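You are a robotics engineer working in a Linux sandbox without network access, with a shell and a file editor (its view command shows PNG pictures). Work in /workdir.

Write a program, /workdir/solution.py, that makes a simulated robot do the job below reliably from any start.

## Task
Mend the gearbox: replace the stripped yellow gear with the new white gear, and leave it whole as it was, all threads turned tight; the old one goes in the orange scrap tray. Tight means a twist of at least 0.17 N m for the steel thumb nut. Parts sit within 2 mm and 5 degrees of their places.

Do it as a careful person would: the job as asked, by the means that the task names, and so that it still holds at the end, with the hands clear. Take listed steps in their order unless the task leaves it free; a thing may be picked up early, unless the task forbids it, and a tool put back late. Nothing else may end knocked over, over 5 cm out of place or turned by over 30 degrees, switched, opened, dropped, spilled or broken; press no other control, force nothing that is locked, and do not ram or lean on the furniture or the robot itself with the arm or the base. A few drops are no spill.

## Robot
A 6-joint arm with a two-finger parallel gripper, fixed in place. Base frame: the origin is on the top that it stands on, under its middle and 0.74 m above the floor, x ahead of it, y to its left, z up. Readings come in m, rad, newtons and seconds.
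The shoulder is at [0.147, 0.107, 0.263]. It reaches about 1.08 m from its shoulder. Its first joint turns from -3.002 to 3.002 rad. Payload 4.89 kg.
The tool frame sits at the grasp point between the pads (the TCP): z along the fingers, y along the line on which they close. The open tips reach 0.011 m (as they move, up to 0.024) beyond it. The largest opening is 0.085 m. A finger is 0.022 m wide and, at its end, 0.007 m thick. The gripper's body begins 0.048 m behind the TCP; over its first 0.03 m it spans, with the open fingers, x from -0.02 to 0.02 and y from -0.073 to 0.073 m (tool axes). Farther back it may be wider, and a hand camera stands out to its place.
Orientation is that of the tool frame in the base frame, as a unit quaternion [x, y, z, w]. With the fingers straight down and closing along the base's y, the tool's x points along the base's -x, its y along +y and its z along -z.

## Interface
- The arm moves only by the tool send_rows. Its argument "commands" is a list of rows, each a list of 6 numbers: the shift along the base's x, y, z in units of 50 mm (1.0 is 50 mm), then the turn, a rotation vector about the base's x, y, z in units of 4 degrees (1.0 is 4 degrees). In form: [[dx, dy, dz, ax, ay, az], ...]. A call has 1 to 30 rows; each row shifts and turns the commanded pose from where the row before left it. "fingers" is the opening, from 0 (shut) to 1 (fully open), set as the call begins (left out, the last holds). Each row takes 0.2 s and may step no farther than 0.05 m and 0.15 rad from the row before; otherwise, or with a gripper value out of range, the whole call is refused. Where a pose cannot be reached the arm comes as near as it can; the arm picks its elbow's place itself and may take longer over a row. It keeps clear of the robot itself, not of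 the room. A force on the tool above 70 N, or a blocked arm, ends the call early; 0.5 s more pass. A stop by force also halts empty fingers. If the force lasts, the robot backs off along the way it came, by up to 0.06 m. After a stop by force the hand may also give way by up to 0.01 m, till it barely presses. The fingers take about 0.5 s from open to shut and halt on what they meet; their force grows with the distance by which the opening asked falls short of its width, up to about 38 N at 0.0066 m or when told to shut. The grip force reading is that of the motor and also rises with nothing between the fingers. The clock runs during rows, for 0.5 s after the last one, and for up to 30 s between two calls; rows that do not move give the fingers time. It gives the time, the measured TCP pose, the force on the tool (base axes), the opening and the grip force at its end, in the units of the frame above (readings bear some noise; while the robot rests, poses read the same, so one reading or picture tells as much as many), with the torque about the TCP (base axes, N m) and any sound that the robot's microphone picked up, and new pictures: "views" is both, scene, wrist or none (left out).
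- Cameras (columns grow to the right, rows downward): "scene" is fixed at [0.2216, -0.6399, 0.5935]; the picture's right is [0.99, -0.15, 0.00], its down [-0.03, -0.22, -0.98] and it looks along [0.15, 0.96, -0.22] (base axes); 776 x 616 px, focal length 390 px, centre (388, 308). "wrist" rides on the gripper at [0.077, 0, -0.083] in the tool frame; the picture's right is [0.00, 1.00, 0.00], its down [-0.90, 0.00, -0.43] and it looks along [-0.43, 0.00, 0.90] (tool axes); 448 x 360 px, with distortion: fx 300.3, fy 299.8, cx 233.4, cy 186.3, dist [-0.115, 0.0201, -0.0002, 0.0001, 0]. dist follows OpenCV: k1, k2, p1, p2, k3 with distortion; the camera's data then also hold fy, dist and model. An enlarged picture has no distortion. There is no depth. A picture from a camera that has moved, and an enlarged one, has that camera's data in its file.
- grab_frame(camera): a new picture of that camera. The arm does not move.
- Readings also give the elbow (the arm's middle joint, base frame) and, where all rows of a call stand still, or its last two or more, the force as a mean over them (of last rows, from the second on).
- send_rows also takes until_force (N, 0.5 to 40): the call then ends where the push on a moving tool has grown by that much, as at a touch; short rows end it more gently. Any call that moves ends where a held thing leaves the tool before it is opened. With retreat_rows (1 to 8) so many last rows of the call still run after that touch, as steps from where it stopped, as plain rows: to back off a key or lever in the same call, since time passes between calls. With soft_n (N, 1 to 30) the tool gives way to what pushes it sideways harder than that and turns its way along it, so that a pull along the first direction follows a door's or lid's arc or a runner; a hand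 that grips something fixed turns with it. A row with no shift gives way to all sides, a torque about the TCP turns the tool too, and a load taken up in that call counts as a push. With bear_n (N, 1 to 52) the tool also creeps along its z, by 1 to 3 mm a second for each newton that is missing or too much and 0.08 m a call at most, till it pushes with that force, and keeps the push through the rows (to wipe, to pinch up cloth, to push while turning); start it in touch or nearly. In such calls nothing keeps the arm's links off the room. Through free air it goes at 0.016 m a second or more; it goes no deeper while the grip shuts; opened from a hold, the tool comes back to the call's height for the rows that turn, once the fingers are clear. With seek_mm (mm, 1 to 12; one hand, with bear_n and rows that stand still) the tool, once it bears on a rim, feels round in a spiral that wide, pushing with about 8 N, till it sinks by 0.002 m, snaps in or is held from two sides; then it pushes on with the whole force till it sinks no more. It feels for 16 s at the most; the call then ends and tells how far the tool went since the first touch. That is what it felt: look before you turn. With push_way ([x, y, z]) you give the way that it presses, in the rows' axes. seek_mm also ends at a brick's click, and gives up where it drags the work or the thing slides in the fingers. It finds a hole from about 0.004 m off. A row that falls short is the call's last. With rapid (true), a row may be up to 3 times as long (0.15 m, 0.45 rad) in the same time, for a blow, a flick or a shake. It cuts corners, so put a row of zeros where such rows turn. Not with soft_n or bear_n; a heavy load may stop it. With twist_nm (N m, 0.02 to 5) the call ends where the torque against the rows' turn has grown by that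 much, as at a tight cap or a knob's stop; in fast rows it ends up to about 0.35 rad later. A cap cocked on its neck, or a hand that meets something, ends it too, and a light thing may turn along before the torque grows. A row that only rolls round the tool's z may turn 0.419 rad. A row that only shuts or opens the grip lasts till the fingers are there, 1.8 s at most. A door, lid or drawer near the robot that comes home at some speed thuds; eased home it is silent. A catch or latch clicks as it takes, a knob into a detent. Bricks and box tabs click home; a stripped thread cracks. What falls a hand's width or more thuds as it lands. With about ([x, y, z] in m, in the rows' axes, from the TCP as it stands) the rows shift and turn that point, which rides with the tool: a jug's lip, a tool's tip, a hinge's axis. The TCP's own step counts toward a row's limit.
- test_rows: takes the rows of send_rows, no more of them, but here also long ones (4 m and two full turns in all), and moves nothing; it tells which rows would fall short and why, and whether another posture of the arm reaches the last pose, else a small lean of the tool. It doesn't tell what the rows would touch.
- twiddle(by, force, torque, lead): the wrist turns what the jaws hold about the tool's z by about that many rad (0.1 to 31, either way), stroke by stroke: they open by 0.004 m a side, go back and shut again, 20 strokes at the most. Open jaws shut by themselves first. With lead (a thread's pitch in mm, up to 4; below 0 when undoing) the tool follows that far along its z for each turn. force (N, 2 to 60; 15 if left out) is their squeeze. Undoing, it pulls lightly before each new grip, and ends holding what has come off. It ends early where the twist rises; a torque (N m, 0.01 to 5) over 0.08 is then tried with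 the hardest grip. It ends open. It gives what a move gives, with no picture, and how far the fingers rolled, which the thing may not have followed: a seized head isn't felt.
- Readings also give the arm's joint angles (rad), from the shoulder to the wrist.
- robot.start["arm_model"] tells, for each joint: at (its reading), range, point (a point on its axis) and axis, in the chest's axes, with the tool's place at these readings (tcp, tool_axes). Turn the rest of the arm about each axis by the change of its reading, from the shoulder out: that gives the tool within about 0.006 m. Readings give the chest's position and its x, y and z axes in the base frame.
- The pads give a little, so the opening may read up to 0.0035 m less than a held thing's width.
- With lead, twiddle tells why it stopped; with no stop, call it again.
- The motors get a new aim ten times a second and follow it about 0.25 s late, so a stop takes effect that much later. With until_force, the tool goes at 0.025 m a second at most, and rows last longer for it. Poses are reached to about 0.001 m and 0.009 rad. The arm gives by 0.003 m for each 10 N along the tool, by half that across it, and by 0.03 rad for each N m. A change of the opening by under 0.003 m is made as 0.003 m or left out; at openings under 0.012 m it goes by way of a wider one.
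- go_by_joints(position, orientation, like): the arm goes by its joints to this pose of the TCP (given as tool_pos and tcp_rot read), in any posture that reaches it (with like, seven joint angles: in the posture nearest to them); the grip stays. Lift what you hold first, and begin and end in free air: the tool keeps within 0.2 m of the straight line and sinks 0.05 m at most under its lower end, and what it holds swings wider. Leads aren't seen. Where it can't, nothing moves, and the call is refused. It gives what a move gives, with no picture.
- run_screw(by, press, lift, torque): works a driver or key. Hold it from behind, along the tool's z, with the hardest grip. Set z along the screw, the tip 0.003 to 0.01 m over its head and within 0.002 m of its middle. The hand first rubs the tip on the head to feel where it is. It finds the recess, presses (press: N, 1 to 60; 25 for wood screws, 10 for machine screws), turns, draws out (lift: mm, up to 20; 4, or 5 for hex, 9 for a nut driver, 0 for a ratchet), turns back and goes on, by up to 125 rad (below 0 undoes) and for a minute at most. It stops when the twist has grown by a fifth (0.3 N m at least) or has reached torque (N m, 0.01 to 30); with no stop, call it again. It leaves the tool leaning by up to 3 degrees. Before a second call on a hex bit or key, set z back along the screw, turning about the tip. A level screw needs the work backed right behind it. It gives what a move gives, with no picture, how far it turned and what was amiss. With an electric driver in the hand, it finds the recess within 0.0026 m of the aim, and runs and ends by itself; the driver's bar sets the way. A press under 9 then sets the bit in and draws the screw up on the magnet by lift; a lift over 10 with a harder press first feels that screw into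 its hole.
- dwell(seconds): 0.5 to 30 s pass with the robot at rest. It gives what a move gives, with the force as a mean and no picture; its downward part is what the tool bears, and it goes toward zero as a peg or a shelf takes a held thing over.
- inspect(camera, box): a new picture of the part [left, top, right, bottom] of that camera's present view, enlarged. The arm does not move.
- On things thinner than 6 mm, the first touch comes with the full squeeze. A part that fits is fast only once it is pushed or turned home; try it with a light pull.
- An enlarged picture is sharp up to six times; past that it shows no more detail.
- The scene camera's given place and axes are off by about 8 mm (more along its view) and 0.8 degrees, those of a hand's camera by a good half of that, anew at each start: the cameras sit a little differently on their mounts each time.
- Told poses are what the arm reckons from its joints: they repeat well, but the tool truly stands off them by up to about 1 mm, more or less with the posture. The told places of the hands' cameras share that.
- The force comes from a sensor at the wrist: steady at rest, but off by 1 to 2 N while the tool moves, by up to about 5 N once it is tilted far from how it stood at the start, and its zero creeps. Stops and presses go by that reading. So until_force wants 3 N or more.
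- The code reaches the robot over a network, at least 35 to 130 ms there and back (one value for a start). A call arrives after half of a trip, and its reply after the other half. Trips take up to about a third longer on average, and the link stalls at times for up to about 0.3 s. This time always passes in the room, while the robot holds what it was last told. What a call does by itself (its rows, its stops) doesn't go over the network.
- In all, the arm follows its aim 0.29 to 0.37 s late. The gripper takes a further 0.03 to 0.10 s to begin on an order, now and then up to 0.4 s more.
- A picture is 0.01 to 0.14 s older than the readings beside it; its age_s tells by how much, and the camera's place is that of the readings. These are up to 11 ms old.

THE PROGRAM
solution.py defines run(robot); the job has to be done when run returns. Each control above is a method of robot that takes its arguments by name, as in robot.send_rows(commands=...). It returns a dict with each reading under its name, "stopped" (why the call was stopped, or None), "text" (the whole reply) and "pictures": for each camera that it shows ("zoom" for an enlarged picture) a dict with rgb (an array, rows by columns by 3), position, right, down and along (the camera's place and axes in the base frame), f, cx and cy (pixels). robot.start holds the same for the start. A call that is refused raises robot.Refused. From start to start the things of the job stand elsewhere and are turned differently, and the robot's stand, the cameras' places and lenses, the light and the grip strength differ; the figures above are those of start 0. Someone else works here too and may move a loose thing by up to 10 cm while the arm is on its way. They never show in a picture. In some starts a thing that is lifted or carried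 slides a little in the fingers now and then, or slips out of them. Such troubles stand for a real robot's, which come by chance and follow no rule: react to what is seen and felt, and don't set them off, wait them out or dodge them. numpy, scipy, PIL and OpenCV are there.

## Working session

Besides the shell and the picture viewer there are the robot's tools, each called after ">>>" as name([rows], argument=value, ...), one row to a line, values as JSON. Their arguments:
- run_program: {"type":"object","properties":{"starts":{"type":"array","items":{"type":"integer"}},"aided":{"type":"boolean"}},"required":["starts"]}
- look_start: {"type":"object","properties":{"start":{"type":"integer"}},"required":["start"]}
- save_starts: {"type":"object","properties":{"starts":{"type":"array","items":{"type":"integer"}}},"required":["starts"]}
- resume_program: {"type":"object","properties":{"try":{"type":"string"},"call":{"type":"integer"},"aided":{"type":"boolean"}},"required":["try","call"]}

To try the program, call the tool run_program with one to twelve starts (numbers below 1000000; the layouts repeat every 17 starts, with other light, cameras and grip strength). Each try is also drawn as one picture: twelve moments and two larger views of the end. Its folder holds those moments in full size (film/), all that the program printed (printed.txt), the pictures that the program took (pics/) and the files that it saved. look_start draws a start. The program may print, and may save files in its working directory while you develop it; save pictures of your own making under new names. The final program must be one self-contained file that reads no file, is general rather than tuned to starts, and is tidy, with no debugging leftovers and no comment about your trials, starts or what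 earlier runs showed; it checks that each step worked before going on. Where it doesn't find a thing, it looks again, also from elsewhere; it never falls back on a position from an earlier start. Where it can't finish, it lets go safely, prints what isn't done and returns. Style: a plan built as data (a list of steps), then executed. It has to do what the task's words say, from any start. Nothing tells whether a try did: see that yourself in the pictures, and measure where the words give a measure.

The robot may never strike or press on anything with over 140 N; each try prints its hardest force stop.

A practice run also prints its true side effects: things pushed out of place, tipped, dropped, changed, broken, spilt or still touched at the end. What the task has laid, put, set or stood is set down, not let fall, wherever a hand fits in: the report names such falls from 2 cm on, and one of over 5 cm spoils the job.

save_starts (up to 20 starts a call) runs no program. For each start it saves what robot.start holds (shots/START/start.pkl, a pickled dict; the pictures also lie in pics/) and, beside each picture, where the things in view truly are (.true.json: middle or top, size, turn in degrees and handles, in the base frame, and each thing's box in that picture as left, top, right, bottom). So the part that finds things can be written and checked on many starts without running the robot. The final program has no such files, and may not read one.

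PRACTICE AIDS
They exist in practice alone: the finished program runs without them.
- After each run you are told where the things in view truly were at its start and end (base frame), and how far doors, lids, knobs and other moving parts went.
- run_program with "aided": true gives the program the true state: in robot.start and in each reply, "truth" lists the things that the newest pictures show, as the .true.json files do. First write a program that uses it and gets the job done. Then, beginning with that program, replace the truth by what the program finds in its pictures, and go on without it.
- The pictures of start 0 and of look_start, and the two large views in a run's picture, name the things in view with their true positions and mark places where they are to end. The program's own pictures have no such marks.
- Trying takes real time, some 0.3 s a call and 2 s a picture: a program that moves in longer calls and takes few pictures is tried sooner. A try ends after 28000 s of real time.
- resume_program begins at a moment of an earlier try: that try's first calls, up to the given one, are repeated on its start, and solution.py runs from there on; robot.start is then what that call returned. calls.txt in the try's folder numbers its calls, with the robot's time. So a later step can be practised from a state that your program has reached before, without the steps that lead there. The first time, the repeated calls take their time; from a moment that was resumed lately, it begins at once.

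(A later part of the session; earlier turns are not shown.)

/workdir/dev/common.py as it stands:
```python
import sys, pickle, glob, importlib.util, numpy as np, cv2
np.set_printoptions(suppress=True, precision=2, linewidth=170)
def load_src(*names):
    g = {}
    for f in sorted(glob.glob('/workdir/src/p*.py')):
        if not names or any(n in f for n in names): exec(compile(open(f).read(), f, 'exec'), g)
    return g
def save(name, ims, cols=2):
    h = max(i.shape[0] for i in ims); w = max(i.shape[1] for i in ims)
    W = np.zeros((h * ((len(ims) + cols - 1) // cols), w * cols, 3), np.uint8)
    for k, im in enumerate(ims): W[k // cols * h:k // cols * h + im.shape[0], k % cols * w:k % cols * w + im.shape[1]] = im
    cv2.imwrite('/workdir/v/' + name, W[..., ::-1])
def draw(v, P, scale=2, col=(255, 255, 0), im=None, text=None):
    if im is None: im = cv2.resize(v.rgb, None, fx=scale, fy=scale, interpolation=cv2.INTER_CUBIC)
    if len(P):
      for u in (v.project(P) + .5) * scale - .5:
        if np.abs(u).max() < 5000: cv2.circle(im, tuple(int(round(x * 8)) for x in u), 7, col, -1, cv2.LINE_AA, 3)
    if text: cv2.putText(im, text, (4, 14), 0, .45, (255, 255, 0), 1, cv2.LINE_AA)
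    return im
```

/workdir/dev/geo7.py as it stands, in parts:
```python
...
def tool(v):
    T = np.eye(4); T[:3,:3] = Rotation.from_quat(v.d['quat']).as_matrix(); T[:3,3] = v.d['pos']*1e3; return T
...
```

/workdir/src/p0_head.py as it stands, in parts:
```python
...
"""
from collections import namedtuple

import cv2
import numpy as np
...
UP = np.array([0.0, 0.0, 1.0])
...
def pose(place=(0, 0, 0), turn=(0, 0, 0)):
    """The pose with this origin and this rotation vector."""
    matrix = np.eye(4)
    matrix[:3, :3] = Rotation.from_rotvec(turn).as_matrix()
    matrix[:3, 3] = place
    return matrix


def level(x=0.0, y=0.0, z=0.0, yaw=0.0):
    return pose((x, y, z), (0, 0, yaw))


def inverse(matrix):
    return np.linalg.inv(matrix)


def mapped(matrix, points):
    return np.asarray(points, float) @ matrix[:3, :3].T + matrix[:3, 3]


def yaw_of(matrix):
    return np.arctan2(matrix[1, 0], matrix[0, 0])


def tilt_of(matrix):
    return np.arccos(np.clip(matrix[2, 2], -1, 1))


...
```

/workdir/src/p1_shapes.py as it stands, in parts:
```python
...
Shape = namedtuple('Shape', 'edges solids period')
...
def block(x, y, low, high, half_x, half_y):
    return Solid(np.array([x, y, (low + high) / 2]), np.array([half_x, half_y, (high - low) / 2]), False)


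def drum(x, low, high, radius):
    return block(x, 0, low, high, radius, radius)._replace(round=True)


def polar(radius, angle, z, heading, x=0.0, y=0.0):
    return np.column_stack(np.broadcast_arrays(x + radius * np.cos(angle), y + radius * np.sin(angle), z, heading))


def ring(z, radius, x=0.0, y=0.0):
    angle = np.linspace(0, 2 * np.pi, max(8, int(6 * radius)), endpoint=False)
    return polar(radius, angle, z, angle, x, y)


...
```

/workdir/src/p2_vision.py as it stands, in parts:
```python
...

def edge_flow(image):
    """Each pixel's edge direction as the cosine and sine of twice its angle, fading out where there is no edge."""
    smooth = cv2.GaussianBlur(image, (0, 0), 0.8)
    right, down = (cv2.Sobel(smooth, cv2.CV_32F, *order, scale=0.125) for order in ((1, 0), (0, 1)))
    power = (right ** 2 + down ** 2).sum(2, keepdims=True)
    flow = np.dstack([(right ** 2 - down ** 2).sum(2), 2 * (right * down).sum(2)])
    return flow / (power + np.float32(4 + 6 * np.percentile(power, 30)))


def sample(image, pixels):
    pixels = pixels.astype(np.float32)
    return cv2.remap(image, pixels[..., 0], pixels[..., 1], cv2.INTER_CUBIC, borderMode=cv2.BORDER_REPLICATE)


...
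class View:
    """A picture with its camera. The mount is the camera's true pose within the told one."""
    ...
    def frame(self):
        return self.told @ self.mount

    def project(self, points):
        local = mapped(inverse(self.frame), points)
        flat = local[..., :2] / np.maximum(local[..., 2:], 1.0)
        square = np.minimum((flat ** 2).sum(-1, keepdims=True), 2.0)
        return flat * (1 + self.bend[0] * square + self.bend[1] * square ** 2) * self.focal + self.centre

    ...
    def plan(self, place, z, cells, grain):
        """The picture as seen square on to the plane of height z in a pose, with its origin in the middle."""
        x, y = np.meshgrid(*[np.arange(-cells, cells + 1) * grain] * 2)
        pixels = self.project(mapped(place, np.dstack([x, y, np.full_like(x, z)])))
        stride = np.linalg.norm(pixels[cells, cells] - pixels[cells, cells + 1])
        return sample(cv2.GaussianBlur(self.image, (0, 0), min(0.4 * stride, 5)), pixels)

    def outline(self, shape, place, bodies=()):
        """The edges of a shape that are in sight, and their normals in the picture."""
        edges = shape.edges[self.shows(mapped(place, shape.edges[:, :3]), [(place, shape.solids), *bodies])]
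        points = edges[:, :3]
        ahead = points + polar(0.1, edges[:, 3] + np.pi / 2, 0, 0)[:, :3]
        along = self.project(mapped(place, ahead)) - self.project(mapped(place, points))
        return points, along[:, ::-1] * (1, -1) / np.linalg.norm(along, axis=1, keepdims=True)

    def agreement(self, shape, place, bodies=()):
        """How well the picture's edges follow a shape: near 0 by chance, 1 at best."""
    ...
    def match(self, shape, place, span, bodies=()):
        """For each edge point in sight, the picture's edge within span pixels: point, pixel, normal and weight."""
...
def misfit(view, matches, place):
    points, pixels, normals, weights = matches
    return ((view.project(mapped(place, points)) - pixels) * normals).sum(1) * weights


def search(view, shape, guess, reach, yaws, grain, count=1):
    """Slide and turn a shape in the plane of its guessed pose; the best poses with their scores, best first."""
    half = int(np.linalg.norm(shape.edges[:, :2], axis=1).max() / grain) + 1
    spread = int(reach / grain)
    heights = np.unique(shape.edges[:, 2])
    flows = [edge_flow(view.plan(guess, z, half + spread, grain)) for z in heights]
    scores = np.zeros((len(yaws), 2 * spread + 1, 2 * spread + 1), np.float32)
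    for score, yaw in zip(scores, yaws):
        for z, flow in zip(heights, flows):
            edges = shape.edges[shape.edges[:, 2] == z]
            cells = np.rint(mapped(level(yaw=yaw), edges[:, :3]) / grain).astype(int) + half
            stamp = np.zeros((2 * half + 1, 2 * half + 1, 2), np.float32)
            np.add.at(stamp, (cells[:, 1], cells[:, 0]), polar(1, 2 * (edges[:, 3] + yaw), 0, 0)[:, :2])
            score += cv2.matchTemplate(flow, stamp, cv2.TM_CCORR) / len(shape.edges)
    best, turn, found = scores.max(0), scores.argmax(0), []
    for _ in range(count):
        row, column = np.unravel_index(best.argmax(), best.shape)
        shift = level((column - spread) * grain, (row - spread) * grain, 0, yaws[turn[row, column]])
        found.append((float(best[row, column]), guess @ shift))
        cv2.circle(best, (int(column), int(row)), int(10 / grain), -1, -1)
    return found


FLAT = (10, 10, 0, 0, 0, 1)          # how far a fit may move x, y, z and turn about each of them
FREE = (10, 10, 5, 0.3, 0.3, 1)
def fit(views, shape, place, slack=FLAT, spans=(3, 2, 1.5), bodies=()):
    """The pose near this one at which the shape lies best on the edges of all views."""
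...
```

```bash
cd /workdir; grep -A1 '^tw' runs/009_start6/printed.txt | cut -c1-420 | grep -v '^--' | head -24; grep -B1 -A14 LOST runs/009_start8/printed.txt | cut -c1-300 | head -24
```

```text
tw t=88.3 p [485.1  95.  126.5] r [  0.15  -0.   146.9 ] F [0.0, 0.0, -1.5] M [-0.01, 0.01, -0.01] w 0.0236 ff 39.5 stop it has come off its thread and is still held []
['fingers rolled: -5.411', 'strokes: 2', 'stopped: it has come off its thread and is still held']
tw t=174.8 p [604.6  95.3 126.4] r [ -0.     0.15 146.39] F [-0.6, 0.0, -1.0] M [0.0, -0.08, -0.01] w 0.0236 ff 40.0 stop it has come off its thread and is still held []
['fingers rolled: -5.411', 'strokes: 2', 'stopped: it has come off its thread and is still held']
tw t=634.7 p [483.7  95.1 115.4] r [   0.3     0.15 -139.4 ] F [-0.56, 0.26, 0.09] M [-0.04, -0.05, -0.01] w 0.0352 ff 0.0 stop  []
['chest axes: [[1.0, 0.0, 0.0], [0.0, 1.0, 0.0], [0.0, 0.0, 1.0]]', 'fingers rolled: 14.992', 'strokes: 6']
tw t=693.0 p [483.2  96.2 113.2] r [  0.52  -0.78 -98.03] F [-0.77, 0.22, -0.48] M [-0.03, -0.11, -0.02] w 0.0348 ff 0.1 stop  []
['chest axes: [[1.0, 0.0, 0.0], [0.0, 1.0, 0.0], [0.0, 0.0, 1.0]]', 'fingers rolled: 14.992', 'strokes: 6']
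tw t=737.5 p [482.6  96.9 110.6] r [-0.23 -0.93 33.72] F [-0.77, 0.3, -0.48] M [-0.04, -0.11, -0.02] w 0.0352 ff 0.1 stop the twist at the wrist rose to the torque asked for []
['fingers rolled: 8.151', 'strokes: 5', 'stopped: the twist at the wrist rose to the torque asked for']
tw t=808.3 p [602.4  95.  116.5] r [   0.15    0.45 -139.14] F [-0.43, 0.52, 0.33] M [-0.1, -0.01, 0.01] w 0.0352 ff 0.0 stop  []
['chest axes: [[1.0, 0.0, 0.0], [0.0, 1.0, 0.0], [0.0, 0.0, 1.0]]', 'fingers rolled: 14.992', 'strokes: 6']
tw t=867.4 p [602.3  94.6 115.1] r [  1.04   0.52 -98.19] F [-0.5, 0.43, 0.4] M [-0.1, -0.02, -0.02] w 0.0352 ff 0.1 stop  []
['chest axes: [[1.0, 0.0, 0.0], [0.0, 1.0, 0.0], [0.0, 0.0, 1.0]]', 'fingers rolled: 14.992', 'strokes: 6']
tw t=920.6 p [603.2  94.7 113.8] r [ 1.02 -0.64 91.94] F [-0.57, 0.5, 0.17] M [-0.08, -0.02, -0.01] w 0.0352 ff 0.0 stop the twist at the wrist rose to the torque asked for []
['fingers rolled: 8.151', 'strokes: 6', 'stopped: the twist at the wrist rose to the torque asked for']
grip black t=258.2 p [562.6  95.2  72.5] r [ 0.11 -0.11  0.11] F [0.18, -0.18, 0.9] M [-0.03, 0.04, -0.01] w 0.0452 ff 41.4 stop  []
LOST t=259.6 p [562.7  95.7 129.7] r [0.23 0.11 0.11] F [0.4, 0.3, 0.5] M [-0.05, 0.06, -0.04] w 0.0 ff 32.6 stop stopped in row 4: the held thing left the tool; the commanded pose is now the measured one []
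clock: 259.6
tool_pos: [0.5627, 0.0957, 0.1297]
tcp_rot: [-0.001, 1.0, 0.002, -0.001]
force: [0.4, 0.3, 0.5]
moment: [-0.05, 0.06, -0.04]
gripper_width: 0.0
finger_force: 32.6
joint angles: [-0.079, 0.323, 0.0, 2.096, 2.416, 1.567, -0.08]
elbow: [0.195, -0.004, 0.6661]
joints allow a turn about the tool's z of: [3.142, -2.967]
chest position: [0.0, 0.0002, 0.2628]
chest axes: [[1.0, 0.0, 0.0], [0.0, 1.0, 0.0], [0.0, 0.0, 1.0]]
stopped in row 4: the held thing left the tool; the commanded pose is now the measured one
LANDED black {'name': 'black gear', 'centre': [0.563, 0.096, 0.059], 'size': [0.045, 0.045, 0.018], 'yaw': -1.0, 'tilt': 0, 'foot_top_z': [0.05, 0.068]}
--
  File "solution.py", line 76, in chk
    a.log('LOST'); print(a.last['text']); raise Lost()
                                          ^^^^^^^^^^^^
<run_path>.Lost

During handling of the above exception, another exception occurred:
```

```bash
cd /workdir; python - <<'EOF'
s = open('src/p1_shapes.py').read()
s = s[:s.index('def ring(')] + '''def ring(z, radius, x=0.0, y=0.0, points=None):
    angle = np.linspace(0, 2 * np.pi, points or int(12 + 5 * radius), endpoint=False)
    return polar(radius, angle, z, angle, x, y)


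def oblong(z, half_x, half_y, gap=3.0, corner=3.0):
    along, across = (np.linspace(corner - half, half - corner, int(2 * half / gap)) for half in (half_x, half_y))
    sides = [(along, side * half_y, z, np.pi / 2) for side in (-1, 1)]
    sides += [(side * half_x, across, z, 0.0) for side in (-1, 1)]
    return np.vstack([np.column_stack(np.broadcast_arrays(*side)) for side in sides])


def teeth(z, count, tip, flanks):
    """Teeth round a wheel; each flank point is given by its radius, half the tooth's width there and its slant."""
    angle = np.arange(count) * 2 * np.pi / count
    rows = [polar(tip, angle, z, angle)]
    for radius, half, slant in flanks:
        rows += [polar(radius, angle + side * half / radius, z, angle + side * slant) for side in (-1, 1)]
    return np.vstack(rows)


def joined(pieces):
    """One shape out of pairs of an unturned pose and a shape."""
    edges = [shape.edges + np.append(place[:3, 3], 0) for place, shape in pieces]
    solids = [solid._replace(middle=solid.middle + place[:3, 3]) for place, shape in pieces for solid in shape.solids]
    return Shape(np.vstack(edges), solids, 2 * np.pi)


# shape: all its fine edges; rough: the edges that show from afar; width: between the pads; rim: the height
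# of the face that is gripped; seat: its pose in the housing; entry: the top of what it is slid on to
Part = namedtuple('Part', 'name shape rough tint width rim seat entry threaded')


def gear(name, tint, count, hub, x, z, entry, top=None):
    pitch = count / 2
    top = [ring(18, 3.3, points=40)] if top is None else top
    wheel = teeth(8, count, pitch + 1, [(pitch - 0.5, 0.92, 1.23), (pitch + 0.3, 0.65, 1.23)])
    solids = [drum(0, 0, 8, pitch - 0.5)] + [drum(0, 0, height, radius) for height, radius in hub]
    return Part(name, Shape(np.vstack([wheel, *top]), solids, 2 * np.pi / count),
                Shape(np.vstack([ring(8, pitch), *top]), solids, 0), tint, count - 1, 8, level(x, 0, z), entry, False)


def thumb_nut(name, x):
    bore, solids = ring(14, 3.35, points=50), [drum(0, 0, 14, 12)]
    knurl = teeth(14, 28, 12.35, [(12.0, 0.6, 0.9)])
    return Part(name, Shape(np.vstack([knurl, bore]), solids, 2 * np.pi / 28),
                Shape(np.vstack([ring(14, 12), bore]), solids, 0), 'grey', 24, 14, level(x, 0, 86), 97, True)


def output_disc():
    plain = Shape(np.vstack([ring(9, 16.8), ring(9, 5.1)]), [drum(0, 0, 9, 17)], 0)
    holes = [ring(9, 1.0, x, y, 8) for x, y, _, _ in ring(9, 12, points=8)]
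    return Part('red disc', Shape(np.vstack([plain.edges, *holes]), plain.solids, np.pi / 4), plain,
                'red', 34, 9, level(19, 0, 87), 95, False)


def gear_cover():
    holes = [ring(8, radius, x) for x, radius in ((-60, 3.45), (-11, 3.45), (19, 7.3), (60, 3.45))]
    shape = Shape(np.vstack([oblong(8, 74, 15, 2, 1), *holes]), [block(0, 0, 0, 8, 74, 15)], 2 * np.pi)
    return Part('blue cover', shape, shape, 'blue', 30, 8, level(0, 0, 78), 97, False)


def bare_housing():
    screws = [ring(16.3, 2.0, x, y, 30) for x in (-86, 86) for y in (-31, 31)]
    screws += [ring(39.6, 2.35, -41, y, 30) for y in (-12, 12)]
    pins = [(-60, 97, 2.0), (-11, 85, 1.5), (19, 90, 1.5), (60, 97, 2.0)]
    edges = [oblong(14.7, 95.7, 41.7, 4), oblong(38.7, 75.5, 30.4, 4), *screws]
    edges += [ring(top, radius, x, points=24) for x, top, radius in pins]
    solids = [block(0, 0, 8, 14.7, 95.7, 41.7), block(0, 0, 8, 38.7, 75.5, 30.4), drum(-41, 39, 49, 7)]
    solids += [drum(x, 39, top, 3) for x, top, _ in pins] + [drum(x, 39, 78, 6.5) for x in (-60, 60)]
    return Shape(np.vstack(edges), solids, 2 * np.pi)


YELLOW = gear('yellow gear', 'yellow', 48, [(18, 7.5)], -11, 41, 85)
WHITE = gear('white gear', 'grey', 48, [(18, 7.5)], -11, 41, 85)
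BLACK = gear('black gear', 'grey', 46, [(18, 8.5)], 19, 50, 90)
ALUMINIUM = gear('aluminium gear', 'grey', 44, [(18, 10.5)], -11, 59, 85)
STEEL = gear('steel gear', 'grey', 40, [(18.5, 7), (27, 4.5)], 19, 68, 90, [ring(18.5, 6.9), ring(27, 3.55)])
COVER = gear_cover()
FIRST_NUT, SECOND_NUT = thumb_nut('first thumb nut', -60), thumb_nut('second thumb nut', 60)
DISC = output_disc()
STACK = [BLACK, ALUMINIUM, STEEL, COVER, FIRST_NUT, SECOND_NUT, DISC]     # above the stripped gear, from below

HOUSING = bare_housing()
GEARBOX = joined([(level(), HOUSING)] + [(part.seat, part.rough) for part in (COVER, FIRST_NUT, SECOND_NUT, DISC)]
                 + [(part.seat, Shape(np.zeros((0, 4)), part.shape.solids, 0))
                    for part in (YELLOW, BLACK, ALUMINIUM, STEEL)])
TRAY = Shape(np.vstack([oblong(34, 55, 50, 3, 12), oblong(34, 52, 47, 3, 12)]),
             [block(x, 0, 8, 34, 1.5, 50) for x in (-53.5, 53.5)] + [block(0, y, 8, 34, 55, 1.5) for y in (-48.5, 48.5)],
             np.pi)
BOARD_TOP, TRAY_FLOOR = 8.0, 12.0

'''
open('src/p1_shapes.py','w').write(s)
s = open('src/p2_vision.py').read()
s += '''
def turns(shape, step):
    """Yaws at most a step apart that cover all the ways in which a shape can lie."""
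    count = max(1, int(np.ceil(shape.period / step)))
    return (np.arange(count) - count // 2) * shape.period / count


def calibrate(views, guess):
    """The wrist camera's mount and the pose of the whole gearbox, from views of it from several sides."""
    marks = (DISC, FIRST_NUT, SECOND_NUT)
    points = np.array([part.seat[:3, 3] + part.rim * UP for part in marks])
    spots = []
    for view in views:
        near = search(view, GEARBOX, guess, 25, np.radians([-3, -1.5, 0, 1.5, 3]), 1.0)[0][1]
        found = [search(view, part.rough, near @ part.seat, 8, [0], 0.4)[0] for part in marks]
        pixels = view.project([mapped(place, part.rim * UP) for part, (_, place) in zip(marks, found)])
        spots.append((points, pixels, np.array([[score > 0.3] for score, _ in found])))
    slack = np.array([5, 5, 5, 0.01, 0.01, 0.01, 20, 20, 0.2, 0.1])

    def adopt(values):
        change = values * slack
        for view in views:
            view.mount = pose(change[:3], change[3:6])
        return guess @ level(*change[6:])

    def spot_errors(values):
        place = adopt(values)
        return np.concatenate([values] + [((view.project(mapped(place, points)) - pixels) * seen).ravel()
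                                          for view, (points, pixels, seen) in zip(views, spots)])

    def edge_errors(values):
        place = adopt(values)
        return np.concatenate([3 * values] + [misfit(view, each, place) for view, each in zip(views, matches)])

    values = least_squares(spot_errors, np.zeros(10), loss='soft_l1').x
    for span in (3, 2, 2, 1.5):
        matches = [view.match(GEARBOX, adopt(values), span) for view in views]
        values = least_squares(edge_errors, values, loss='cauchy', f_scale=span / 3, max_nfev=10).x
    place = adopt(values)
    return views[0].mount, place

'''
open('src/p2_vision.py','w').write(s)
EOF
cd dev; cat > t1.py <<'EOF'
from common import *
import time
globals().update(load_src('p0','p1','p2'))
def V(path, mount=np.eye(4)):
    d = pickle.load(open(path,'rb')); v = View(d['pic'], mount); v.d = d
    T = np.eye(4); T[:3,:3] = Rotation.from_quat(d['quat']).as_matrix(); T[:3,3] = d['pos']*1e3; v.tool = T
    return v
def show(M): return np.r_[M[:3,3], np.degrees(Rotation.from_matrix(M[:3,:3]).as_rotvec())]
if __name__ == '__main__':
  for st in (1,4,5,7,15,27):
    H0 = level(545,95) if st != 27 else level(95,-495,0,-np.pi/2)
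    for zs in (('',), ('','z')):
        vs = [V(f'../runs/008_start{st}/cal{k}{z}.pkl') for k in range(3,9) for z in zs]
        t=time.time(); M,H = calibrate(vs, H0@level(6,-5,0,.02))
        print(st, show(M), show(inverse(H0)@H), np.array([v.agreement(GEARBOX,H) for v in vs[::len(zs)]]), round(time.time()-t,1))
    pickle.dump((M,H), open(f'mount008_{st}.pkl','wb'))
    for v in vs[::2]:
        others = [(H@p.seat, p.shape.solids) for p in STACK+[YELLOW]]
        print('    ', show(inverse(H)@fit([v], HOUSING, H@level(.7,.7), bodies=others))[[0,1,5]], end='')
    print()
  save('a.png', [draw(v, mapped(H, v.outline(GEARBOX,H)[0][::2]), 1.2) for v in vs[:12:2]], 3)
  print([show(v.tool) for v in vs[::2]])
EOF
python t1.py
```

```text
1 [-2.98  2.86  4.44  1.02  0.22 -0.19] [ 0.09 -0.88  0.22  0.    0.    0.09] [0.87 0.89 0.86 0.89 0.83 0.88] 8.5
1 [-3.07  2.99  4.4   1.05  0.25 -0.15] [ 0.05 -0.9   0.29  0.    0.    0.05] [0.87 0.9  0.86 0.89 0.83 0.89] 14.5
     [0.19 0.32 0.01]     [0.2  0.17 0.08]     [-0.03 -0.09  0.05]     [ 0.03  0.24 -0.02]     [ 0.26  0.14 -0.02]     [-0.18  0.28 -0.16]
4 [-6.11  1.97  2.39 -0.4  -0.47 -0.11] [ 0.32  0.11 -0.16  0.    0.    0.16] [0.84 0.9  0.85 0.87 0.82 0.88] 5.2
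4 [-6.12  2.05  2.26 -0.39 -0.47 -0.07] [ 0.34  0.1  -0.04  0.    0.    0.12] [0.84 0.9  0.85 0.87 0.82 0.88] 14.5
     [-0.23 -0.12 -0.01]     [-0.02  0.22  0.06]     [-0.07  0.01 -0.06]     [0.29 0.2  0.03]     [ 0.08 -0.03 -0.01]     [ 0.04  0.36 -0.25]
5 [-2.45 -1.48  0.1   0.06 -0.32 -0.25] [ 0.12 -0.91 -0.14  0.    0.    0.15] [0.86 0.91 0.84 0.88 0.85 0.89] 5.9
5 [-2.56 -1.28  0.14  0.1  -0.27 -0.25] [ 0.12 -0.91 -0.08  0.    0.    0.16] [0.86 0.91 0.84 0.88 0.85 0.89] 14.5
     [ 0.29  0.11 -0.05]     [-0.02  0.17  0.06]     [-0.09 -0.07  0.03]     [-0.1   0.36 -0.03]     [-0.01  0.01 -0.  ]     [ 0.12  0.39 -0.2 ]
7 [-3.37  2.03  3.41 -0.28 -0.29 -0.  ] [-0.32 -0.38 -0.09  0.    0.    0.09] [0.84 0.87 0.79 0.85 0.8  0.83] 5.5
7 [-3.41  2.16  3.35 -0.25 -0.27  0.02] [-0.33 -0.39  0.02  0.    0.    0.08] [0.84 0.87 0.8  0.85 0.8  0.83] 14.7
     [-0.    0.23 -0.01]     [-0.11  0.26  0.06]     [ 0.14 -0.05 -0.02]     [-0.13  0.26  0.06]     [ 0.02 -0.07  0.02]     [-0.05  0.47 -0.2 ]
15 [-0.85 -7.46  2.55 -0.14 -0.07  0.08] [ 0.2   0.52 -0.15  0.    0.    0.21] [0.86 0.91 0.83 0.89 0.86 0.88] 5.9
15 [-0.88 -7.19  2.49 -0.08 -0.06  0.12] [ 0.19  0.5  -0.03  0.    0.    0.17] [0.86 0.91 0.83 0.89 0.86 0.88] 12.7
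     [ 0.11  0.37 -0.03]     [-0.11  0.22  0.05]     [ 0.04 -0.09  0.02]     [-0.24  0.21  0.04]     [-0.1  -0.05 -0.01]     [ 0.15  0.34 -0.21]
27 [-3.62  0.95  1.96  0.21  0.11  0.35] [0.1  0.93 0.57 0.   0.   0.15] [0.83 0.87 0.77 0.85 0.77 0.86] 6.7
27 [-3.57  1.12  1.84  0.26  0.09  0.39] [0.1  0.9  0.66 0.   0.   0.11] [0.83 0.87 0.77 0.84 0.77 0.85] 13.2
     [ 0.3   0.35 -0.11]     [0.07 0.15 0.08]     [ 0.24 -0.08  0.01]     [ 0.01  0.09 -0.01]     [-0.05  0.28 -0.05]     [-0.1   0.43 -0.17]
[array([  95.3 , -494.2 ,  150.1 ,  127.28,  127.28,   -0.18]), array([  94.5 , -494.3 ,  149.9 ,    0.  ,  180.  ,    0.18]), array([  94.8 , -494.5 ,  150.1 ,    0.  ,  157.16,    0.16]), array([  94.5 , -494.5 ,  169.8 , -112.91, -112.91,  -26.22]), array([  94.4 , -494.2 ,  149.  ,  179.54,    0.  ,    0.  ]), array([  95.1 , -524.8 ,  149.1 ,  126.94,  127.3 ,    0.18])]
```

```bash
cd /workdir; python - <<'EOF'
s = open('src/p2_vision.py').read()
i = s.index('def turns('); j = s.index('def calibrate(')
s = s[:i] + '''def turns(shape, grain, span=2 * np.pi):
    """Yaws within a span that cover the ways in which a shape can lie, as finely as the grain asks."""
    span = min(span, shape.period)
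    count = int(span * radius_of(shape) / (1.8 * grain)) + 1
    return (np.arange(count) - count // 2) * span / count


def tint_at(view, part, place):
    """The name of the colour that the picture has where this part's top face would be."""
    points = mapped(place, ring(part.rim, 0.4 * part.width)[:, :3])
    red, green, blue = np.median(sample(view.image, view.project(points)[None])[0], axis=0) + 5
    if red > 1.45 * green:
        return 'red'
    if blue > 1.5 * red and blue > 1.1 * green:
        return 'blue'
    return 'yellow' if red > 1.4 * blue else 'grey'


def pin_down(view, part, guess, reach, slack=FLAT, bodies=()):
    """The score and exact pose of a part that lies within reach of the guess and in about its plane."""
    grain = max(0.3, radius_of(part.shape) / 100)
    yaws = turns(part.shape, grain, 0.3 if part is COVER else 1.0)
    place = search(view, part.shape, guess, reach, yaws, grain)[0][1]
    place = fit([view], part.shape, place, slack, bodies=bodies)
    score = view.agreement(part.shape, place, bodies)
    return (score if tint_at(view, part, place) == part.tint else score / 2), place


def hunt(view, part, guess, heights, reach=12, most_lean=0.6, bodies=()):
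    """Like pin_down, for a part that may lean and may lie at any of the heights along the guess's line of sight."""
    eye, top = view.frame[:3, 3], mapped(guess, part.rim * UP)
    steps = np.arange(-4, 5) * 0.15
    leans = [(x, y, 0) for x in steps for y in steps if np.hypot(x, y) <= most_lean + 0.01]
    grain = max(1.0, radius_of(part.rough) / 50)
    starts = [pose(eye + (top - eye) * (z + part.rim - eye[2]) / (top[2] - eye[2]), lean)
              @ level(z=-part.rim, yaw=yaw_of(guess)) for z in heights for lean in leans]
    tries = [search(view, part.rough, start, reach, turns(part.rough, grain, 0.15), grain)[0] for start in starts]
    found = []
    for _, place in sorted(tries, key=first, reverse=True)[:8]:
        place = fit([view], part.rough, place, FREE, (8, 6, 4), bodies)
        for _ in range(2):
            score, place = pin_down(view, part, place, 1.5, FREE, bodies)
        found.append((score, place))
    return max(found, key=first)


''' + s[j:]
s = s.replace("half = int(np.linalg.norm(shape.edges[:, :2], axis=1).max() / grain) + 1", "half = int(radius_of(shape) / grain) + 1")
s = s.replace("def edge_flow(", "first = itemgetter(0)\n\n\ndef edge_flow(")
open('src/p2_vision.py','w').write(s)
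s = open('src/p0_head.py').read()
s = s.replace("from collections import namedtuple\n", "from collections import namedtuple\nfrom operator import itemgetter\n")
open('src/p0_head.py','w').write(s)
s = open('src/p1_shapes.py').read()
s = s.replace("def joined(", "def radius_of(shape):\n    return np.linalg.norm(shape.edges[:, :2], axis=1).max()\n\n\ndef joined(")
open('src/p1_shapes.py','w').write(s)
EOF
cd dev; cat > t2.py <<'EOF'
from t1 import *
import t1
globals().update({k:v for k,v in vars(t1).items() if not k.startswith('__')})
ims=[]
for st in (1,4,5,7,15,27):
    M,H = pickle.load(open(f'mount008_{st}.pkl','rb'))
    for k in range(3):
        v = V(f'../runs/008_start{st}/white{k}z.pkl', M)
        t = [t for t in v.d['truth'] if 'white' in t['name']][0]; c = np.array(t['centre'])*1e3
        g = level(c[0]+3,c[1]-2,8)
        s,p = pin_down(v, WHITE, g, 10)
        s1,p1 = pin_down(v, WHITE, p, 2, FREE)
        o = [pin_down(v, q, g, 10)[0] for q in (BLACK, ALUMINIUM, STEEL, FIRST_NUT)]
        t0=time.time(); s2,p2 = hunt(v, WHITE, g, range(0,50,14)) if st in (4,1) else (0,p)
        print(st,k,t['tilt'],'flat %.2f'%s, mapped(p,9*UP)-c, 'free %.2f'%s1, mapped(p1,9*UP)-c, '%.1f'%np.degrees(tilt_of(p1)), 'hunt %.2f'%s2, mapped(p2,9*UP)-c, '%.1f'%np.degrees(tilt_of(p2)), '%.1fs'%(time.time()-t0), np.array(o))
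        if st in (4,1): ims.append(draw(v, mapped(p2, v.outline(WHITE.shape,p2)[0]), 1.2, (255,0,0)))
save('a.png', ims, 3)
EOF
python t2.py
```

```text
1 0 0 flat 0.98 [ 0.28 -0.97  0.  ] free 0.98 [ 0.22 -0.97  0.13] 0.4 hunt 0.98 [ 0.22 -0.97  0.14] 0.4 8.7s [0.35 0.27 0.16 0.43]
1 1 0 flat 0.99 [-0.09 -0.94  0.  ] free 0.99 [-0.09 -0.94  0.1 ] 0.7 hunt 0.99 [-0.09 -0.95  0.1 ] 0.7 6.0s [0.33 0.26 0.21 0.4 ]
1 2 0 flat 0.98 [ 0.22 -0.63  0.  ] free 0.98 [ 0.22 -0.57 -0.09] 0.5 hunt 0.98 [ 0.22 -0.57 -0.09] 0.5 12.2s [0.36 0.27 0.2  0.38]
4 0 15 flat 0.24 [2.03 0.17 2.  ] free 0.29 [ 1.95  0.09 -0.21] 6.7 hunt 0.97 [ 0.65  0.22 -0.96] 15.4 7.7s [0.2  0.16 0.18 0.25]
4 1 15 flat 0.29 [1.15 0.54 2.  ] free 0.35 [1.   0.32 1.51] 5.7 hunt 0.98 [ 0.48  0.17 -1.12] 15.4 9.5s [0.25 0.24 0.21 0.25]
4 2 15 flat 0.26 [-2.97 -1.1   2.  ] free 0.27 [-3.05 -0.11  0.2 ] 1.7 hunt 0.98 [ 0.51  0.25 -0.71] 15.0 6.3s [0.23 0.28 0.17 0.3 ]
5 0 0 flat 0.99 [-0.12 -1.22  0.  ] free 0.99 [ 0.18 -1.2  -0.55] 0.4 hunt 0.00 [-0.12 -1.22  0.  ] 0.0 0.0s [0.33 0.27 0.17 0.43]
5 1 0 flat 0.99 [ 0.09 -1.25  0.  ] free 0.99 [ 0.13 -1.25 -0.1 ] 0.7 hunt 0.00 [ 0.09 -1.25  0.  ] 0.0 0.0s [0.35 0.28 0.22 0.42]
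5 2 0 flat 0.98 [ 0.13 -1.03  0.  ] free 0.99 [ 0.12 -0.78 -0.47] 0.4 hunt 0.00 [ 0.13 -1.03  0.  ] 0.0 0.0s [0.32 0.29 0.2  0.43]
7 0 0 flat 0.98 [-0.32 -0.41  0.  ] free 0.98 [-0.35 -0.41  0.09] 0.4 hunt 0.00 [-0.32 -0.41  0.  ] 0.0 0.0s [0.31 0.28 0.17 0.4 ]
7 1 0 flat 0.98 [-0.31 -0.6   0.  ] free 0.98 [-0.31 -0.61  0.15] 0.7 hunt 0.00 [-0.31 -0.6   0.  ] 0.0 0.0s [0.33 0.25 0.19 0.38]
7 2 0 flat 0.98 [-0.3  -0.17  0.  ] free 0.98 [-0.3  -0.26  0.21] 0.3 hunt 0.00 [-0.3  -0.17  0.  ] 0.0 0.0s [0.33 0.26 0.21 0.39]
15 0 0 flat 0.99 [-0.01  0.32  0.  ] free 0.99 [-0.02  0.32  0.05] 0.4 hunt 0.00 [-0.01  0.32  0.  ] 0.0 0.0s [0.32 0.28 0.17 0.43]
15 1 0 flat 0.99 [0.54 0.17 0.  ] free 0.98 [0.46 0.16 0.37] 0.9 hunt 0.00 [0.54 0.17 0.  ] 0.0 0.0s [0.42 0.31 0.24 0.41]
15 2 0 flat 0.99 [0.22 0.4  0.  ] free 0.98 [0.22 0.21 0.38] 0.3 hunt 0.00 [0.22 0.4  0.  ] 0.0 0.0s [0.35 0.29 0.22 0.41]
27 0 0 flat 0.99 [ 1.14 -0.55  0.  ] free 0.98 [1.11 0.02 1.16] 0.4 hunt 0.00 [ 1.14 -0.55  0.  ] 0.0 0.0s [0.35 0.28 0.19 0.38]
27 1 0 flat 0.99 [ 0.82 -0.06  0.  ] free 0.98 [0.78 0.13 1.02] 0.7 hunt 0.00 [ 0.82 -0.06  0.  ] 0.0 0.0s [0.36 0.28 0.22 0.38]
27 2 0 flat 0.99 [1.1  0.17 0.  ] free 0.98 [0.69 0.15 0.83] 0.4 hunt 0.00 [1.1  0.17 0.  ] 0.0 0.0s [0.36 0.29 0.21 0.44]
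```

View /workdir/v/a.png

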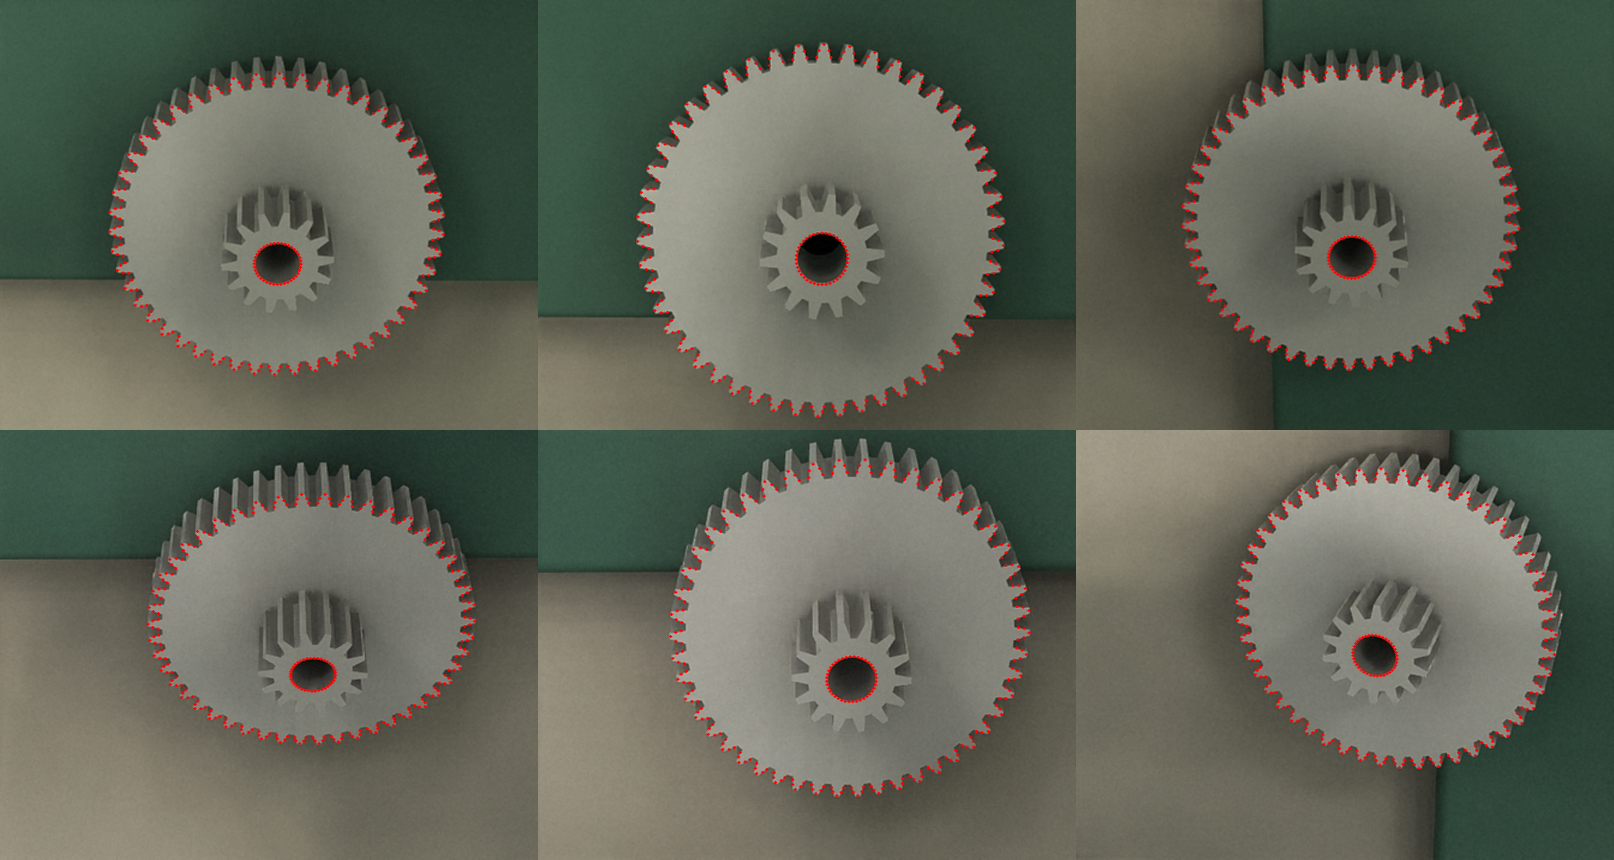

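```bash
cd /workdir/dev; cat > t3.py <<'EOF'
from t1 import *
import t1
globals().update({k:v for k,v in vars(t1).items() if not k.startswith('__')})
P = dict(disc=DISC,nut0=FIRST_NUT,nut1=SECOND_NUT,cover=COVER,steel=STEEL,alu=ALUMINIUM,black=BLACK,yellow=YELLOW,white=WHITE)
N = dict(disc='red output disc', nut0='steel thumb nut', nut1='steel thumb nut', cover='blue gear cover', steel='steel output gear', alu='aluminium gear', black='black gear', yellow='stripped yellow gear', white='new white gear')
def reach(w): return 10.5 + np.sqrt(57.15**2 - (w/2 - 4.9)**2) - 43.85
def fingers(v):
    w = v.d['w']*1e3
    return [(v.tool, [block(0, s*(w/2+12), -60, reach(w), 11.5, 12.5) for s in (1,-1)])]
def tr(v,n,near):
    t = min([t for t in v.d['truth'] if t['name']==N[n]], key=lambda t: np.linalg.norm(np.array(t['centre'])[:2]*1e3-near[:2]))
    return level(t['centre'][0]*1e3, t['centre'][1]*1e3, t['foot_top_z'][0]*1e3, np.radians(t['yaw']) if n=='cover' else 0)
if __name__ == '__main__':
  M,H = pickle.load(open('mount006.pkl','rb')); ims=[]
  for n in ('nut0','nut1','cover','steel','alu','black','yellow'):
    v = V(f'../runs/006_start0/{n}_handz.pkl', M); g = tr(v,n,v.tool[:3,3]); v.bodies = fingers(v)
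    s,p = pin_down(v, P[n], g, 6); s1,p1 = pin_down(v, P[n], p, 2, FREE)
    print(n, g[:3,3]-v.tool[:3,3], 'flat %.2f'%s, p[:3,3]-v.tool[:3,3], 'free %.2f'%s1, p1[:3,3]-v.tool[:3,3], np.degrees(p1[:2,2]), np.degrees(-v.tool[:2,2]))
    ims.append(draw(v, mapped(p1, v.outline(P[n].shape,p1)[0]), .9, (255,0,0)))
  for n in ('steel','alu','black','yellow'):
    v = V(f'../runs/006_start0/{n}0z.pkl', M); g = H@P[n].seat; B=[(H,HOUSING.solids)]
    s,p = pin_down(v, P[n], g, 6, bodies=B); s1,p1 = pin_down(v, P[n], p, 2, FREE, B)
    print(n, 'seat flat %.2f'%s, p[:3,3]-g[:3,3], 'free %.2f'%s1, p1[:3,3]-g[:3,3], np.degrees(p1[:2,2]))
  for st in (0,6,9,12):
    out = {}
    for f in sorted(glob.glob(f'../runs/009_start{st}/*_lying.pkl')+glob.glob(f'../runs/009_start{st}/*_hand.pkl')):
        n,kind = f.split('/')[-1][:-4].split('_')[1:]
        v = V(f); 
        try: g = tr(v,n,v.tool[:3,3])
        except ValueError: continue
        if np.linalg.norm(g[:2,3]-v.tool[:2,3])>15: continue
        v.bodies = fingers(v)
        s,p = max([pin_down(v, P[n], g@level(z=z), 10, FREE) for z in (-4,0,4)], key=first); s,p = pin_down(v,P[n],p,2,FREE)
        out.setdefault((n,kind),[]).append(round(s,2))
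        if st==6 and kind=='lying' and n in ('cover','nut0','disc','steel','black'): ims.append(draw(v, mapped(p, v.outline(P[n].shape,p)[0]), .9, (255,255,0)))
    print(st, out)
  save('a.png', ims, 4)
EOF
time python t3.py
```

```text
nut0 [ -0.5   0.  -24.1] flat 0.86 [ -0.09   0.77 -24.1 ] free 0.85 [ -0.32   0.81 -23.78] [-0.17 -0.1 ] [-0.11 -0.11]
nut1 [ -0.2  -0.3 -27.2] flat 0.90 [ -0.05   0.61 -27.2 ] free 0.90 [ -0.11   0.72 -27.15] [ 0.11 -0.48] [ 0.12 -0.23]
cover [  0.1  -0.2 -23.5] flat 0.91 [  0.31   0.67 -23.5 ] free 0.90 [ -0.11   0.5  -23.  ] [0.15 1.47] [0.   0.46]
steel [ -0.1  -0.2 -23.7] flat 0.62 [ -0.16   0.9  -23.7 ] free 0.69 [  0.04   1.16 -24.14] [ 0.44 -1.07] [ 0.23 -0.34]
alu [  0.2   0.3 -24.5] flat 0.76 [  0.67   1.02 -24.5 ] free 0.77 [  0.64   1.15 -24.56] [ 0.51 -0.84] [-0.   -0.11]
black [ -0.4   0.1 -22.7] flat 0.65 [ -0.26   0.68 -22.7 ] free 0.74 [ -0.04   0.73 -23.08] [ 0.63 -0.66] [0.   0.11]
yellow [  0.9   0.  -22.4] flat 0.63 [  0.02   0.57 -22.4 ] free 0.72 [  0.85   0.5  -23.25] [0.29 0.34] [-0.11 -0.11]
steel seat flat 0.75 [-0.14 -0.31  0.  ] free 0.77 [-0.14 -0.27 -0.16] [ 0.38 -0.25]
alu seat flat 0.94 [ 0.03 -0.13  0.  ] free 0.94 [ 0.08 -0.14 -0.29] [ 0.55 -0.02]
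black seat flat 0.72 [-0.14 -0.26  0.  ] free 0.74 [-0.09 -0.25 -0.35] [ 1.05 -0.21]
yellow seat flat 0.63 [-0.2 -0.1  0. ] free 0.65 [-0.12 -0.13 -0.49] [0.61 0.13]
0 {('disc', 'hand'): [0.92, 0.94, 0.94], ('nut0', 'hand'): [0.9, 0.9, 0.91], ('nut1', 'hand'): [0.9, 0.88, 0.9], ('cover', 'hand'): [0.88, 0.91, 0.88], ('steel', 'hand'): [0.64, 0.7, 0.68], ('alu', 'hand'): [0.86, 0.77, 0.81], ('black', 'hand'): [0.75, 0.68, 0.74], ('yellow', 'hand'): [0.75, 0.75], ('white', 'lying'): [0.99], ('white', 'hand'): [0.81], ('black', 'lying'): [0.88], ('alu', 'lying'): [0.99], ('steel', 'lying'): [0.92], ('cover', 'lying'): [0.98], ('nut0', 'lying'): [0.99], ('nut1', 'lying'): [0.99], ('disc', 'lying'): [0.98]}
6 {('disc', 'hand'): [0.92, 0.92, 0.93], ('nut0', 'hand'): [0.92, 0.89, 0.88], ('nut1', 'hand'): [0.9, 0.87, 0.93], ('cover', 'hand'): [0.89, 0.91, 0.88], ('steel', 'hand'): [0.65, 0.68, 0.67], ('alu', 'hand'): [0.9, 0.78, 0.88], ('black', 'hand'): [0.77, 0.69, 0.76], ('yellow', 'hand'): [0.71, 0.71], ('white', 'lying'): [0.99], ('white', 'hand'): [0.84], ('black', 'lying'): [0.86], ('alu', 'lying'): [0.99], ('steel', 'lying'): [0.88], ('cover', 'lying'): [0.98], ('nut0', 'lying'): [0.99], ('nut1', 'lying'): [0.99], ('disc', 'lying'): [0.98]}
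9 {('disc', 'hand'): [0.91, 0.93, 0.95], ('nut0', 'hand'): [0.89, 0.88, 0.87], ('nut1', 'hand'): [0.9, 0.87, 0.91], ('cover', 'hand'): [0.9, 0.91, 0.85], ('steel', 'hand'): [0.67, 0.69, 0.66], ('alu', 'hand'): [0.82, 0.77, 0.8], ('black', 'hand'): [0.72, 0.63, 0.73], ('yellow', 'hand'): [0.79, 0.76], ('white', 'lying'): [0.98], ('white', 'hand'): [0.76], ('black', 'lying'): [0.85], ('alu', 'lying'): [0.99], ('cover', 'lying'): [0.98], ('nut0', 'lying'): [1.0], ('nut1', 'lying'): [1.0], ('disc', 'lying'): [0.98]}
12 {('disc', 'hand'): [0.94, 0.94, 0.94], ('nut0', 'hand'): [0.9, 0.93, 0.91], ('nut1', 'hand'): [0.92, 0.93, 0.9], ('cover', 'hand'): [0.92, 0.93, 0.91], ('steel', 'hand'): [0.71, 0.69, 0.73], ('alu', 'hand'): [0.92, 0.82, 0.85], ('black', 'hand'): [0.8, 0.72, 0.8], ('yellow', 'hand'): [0.73, 0.72], ('white', 'lying'): [0.99], ('white', 'hand'): [0.85], ('black', 'lying'): [0.89], ('alu', 'lying'): [0.99], ('steel', 'lying'): [0.93], ('cover', 'lying'): [0.99], ('nut0', 'lying'): [0.99], ('nut1', 'lying'): [0.99]}
real	1m55.278s
user	1m23.668s
sys	0m0.686s
```

View /workdir/v/a.png

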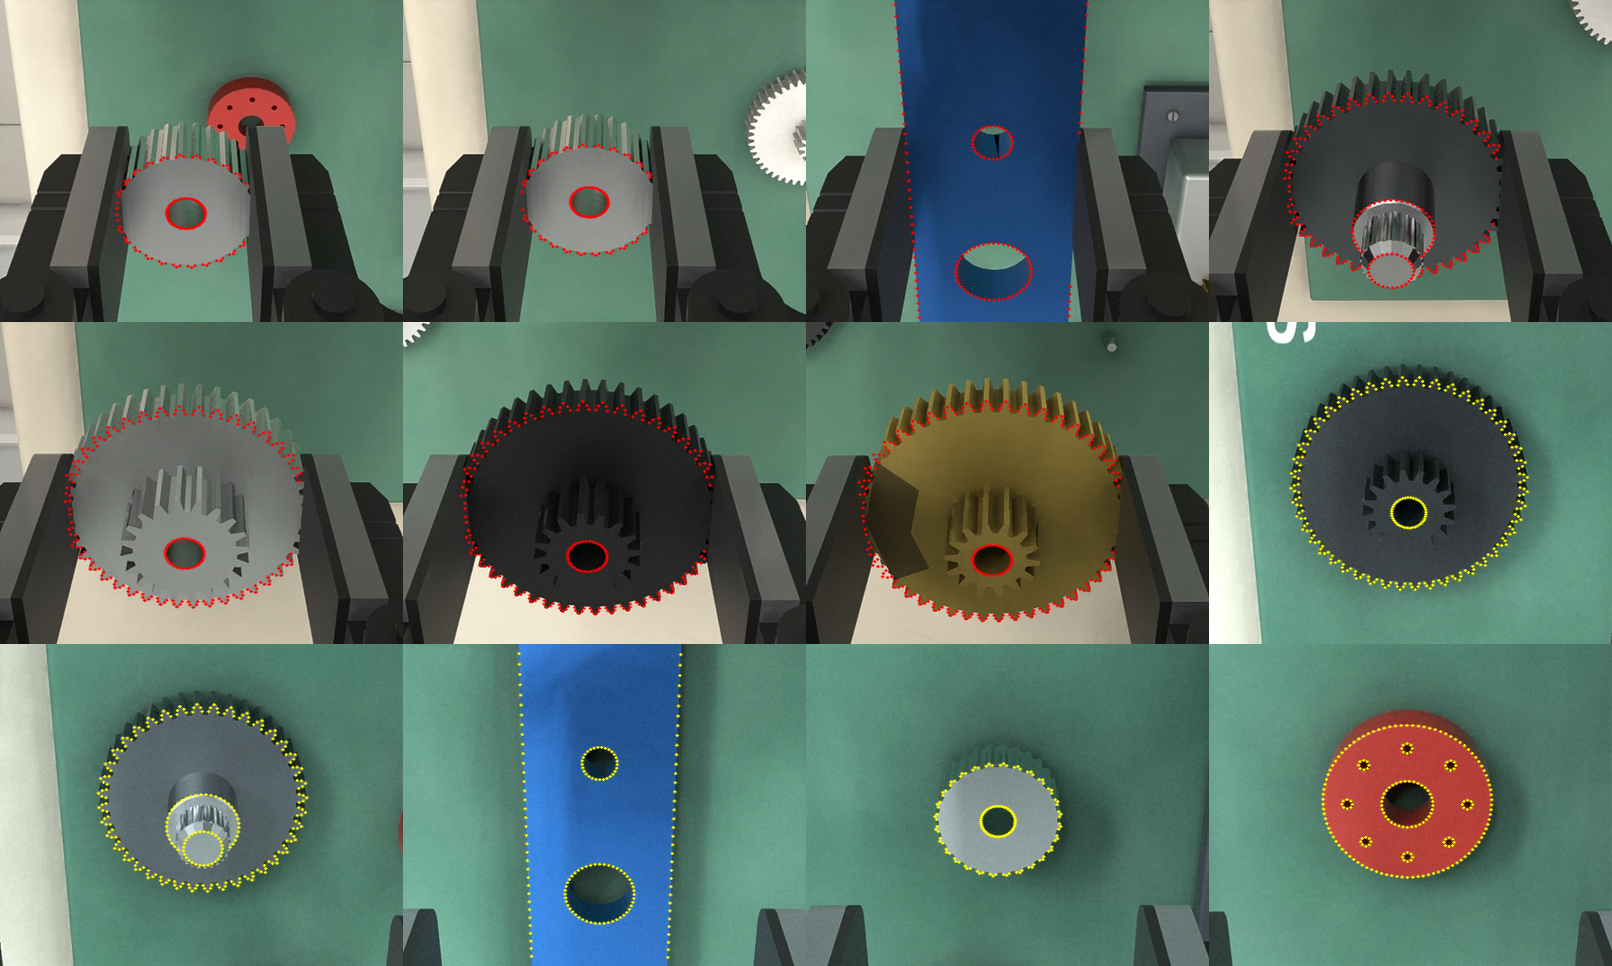

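```bash
cd /workdir; grep -n twiddle runs/00[4-7]_start0/solution.py | cut -c1-220; grep -h -i -A1 'tw' runs/006_start0/printed.txt | cut -c1-260 | head -20; sed -n '1,20p' runs/006_start0/calls.txt | cut -c1-200
cd dev; cat > t4.py <<'EOF'
from t1 import *
import t1
globals().update({k:v for k,v in vars(t1).items() if not k.startswith('__')})
ims=[]
for st in (1,4,5,7,15,27):
    M,H = pickle.load(open(f'mount008_{st}.pkl','rb'))
    v = V(f'../runs/008_start{st}/cal0.pkl', M)
    im = v.plan(H, 8, 170, 2.0); ch = im/(im.sum(2,keepdims=True)+1e-3)
    ref = np.median(ch[170-60:170-35,140:200].reshape(-1,3),axis=0)
    d = np.linalg.norm(ch-ref,axis=2)/np.linalg.norm(ref-1/3)
    print(st, ref, np.median(im[170-60:170-35,140:200].reshape(-1,3),axis=0))
    ims += [im.clip(0,255).astype(np.uint8)[::-1], cv2.applyColorMap((d*170).clip(0,255).astype(np.uint8), cv2.COLORMAP_JET)[::-1,:,::-1]]
save('a.png', ims, 4)
EOF
python t4.py
```

```text
runs/005_start0/solution.py:68:        a.last = robot.twiddle(by=-12, force=30, lead=-1.0); print(a.last['text'])
runs/006_start0/solution.py:69:        a.last = robot.twiddle(by=-31, force=30, lead=-1.0); a.log('tw'); print(a.last['text'].split('\n')[-3:]); a.sync()
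tw t=345.6 p [604.6  94.5 116.9] r [  0.77  -0.15 149.4 ] F [0.47, 1.18, -0.53] M [-0.2, 0.06, 0.0] w 0.0352 ff 0.1 stop  []
['chest axes: [[1.0, 0.0, 0.0], [0.0, 1.0, 0.0], [0.0, 0.0, 1.0]]', 'fingers rolled: -15.184', 'strokes: 6']
tw t=419.6 p [604.3  94.7 119.5] r [  0.62   0.77 148.67] F [0.5, 0.84, -0.02] M [-0.13, 0.04, 0.0] w 0.0352 ff 0.0 stop  []
['chest axes: [[1.0, 0.0, 0.0], [0.0, 1.0, 0.0], [0.0, 0.0, 1.0]]', 'fingers rolled: -15.708', 'strokes: 6']
tw t=464.6 p [604.7  94.6 125. ] r [  0.62   0.62 148.42] F [0.1, 0.9, 0.1] M [-0.14, 0.01, -0.01] w 0.0236 ff 37.9 stop it has come off its thread and is still held []
['fingers rolled: -9.425', 'strokes: 4', 'stopped: it has come off its thread and is still held']
1 3.5 s send_rows
2 3.6 s grab_frame
3 3.7 s inspect
4 3.8 s inspect
5 3.8 s inspect
6 4.1 s inspect
7 4.2 s inspect
8 4.3 s inspect
9 7.8 s send_rows
10 9.8 s send_rows
11 13.2 s send_rows
12 14.2 s dwell
13 15.3 s send_rows
14 16.8 s send_rows
15 19.9 s send_rows
16 20.9 s dwell
17 22.0 s send_rows
18 23.5 s send_rows
19 27.2 s send_rows
20 28.3 s dwell
1 [0.27 0.4  0.32] [58.61 85.97 68.74]
4 [0.27 0.4  0.33] [56.15 81.91 67.93]
5 [0.27 0.39 0.34] [57.38 82.62 71.  ]
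7 [0.24 0.4  0.37] [50.96 86.28 79.14]
15 [0.25 0.4  0.35] [49.95 78.19 69.74]
27 [0.27 0.4  0.33] [62.21 90.47 73.9 ]
```

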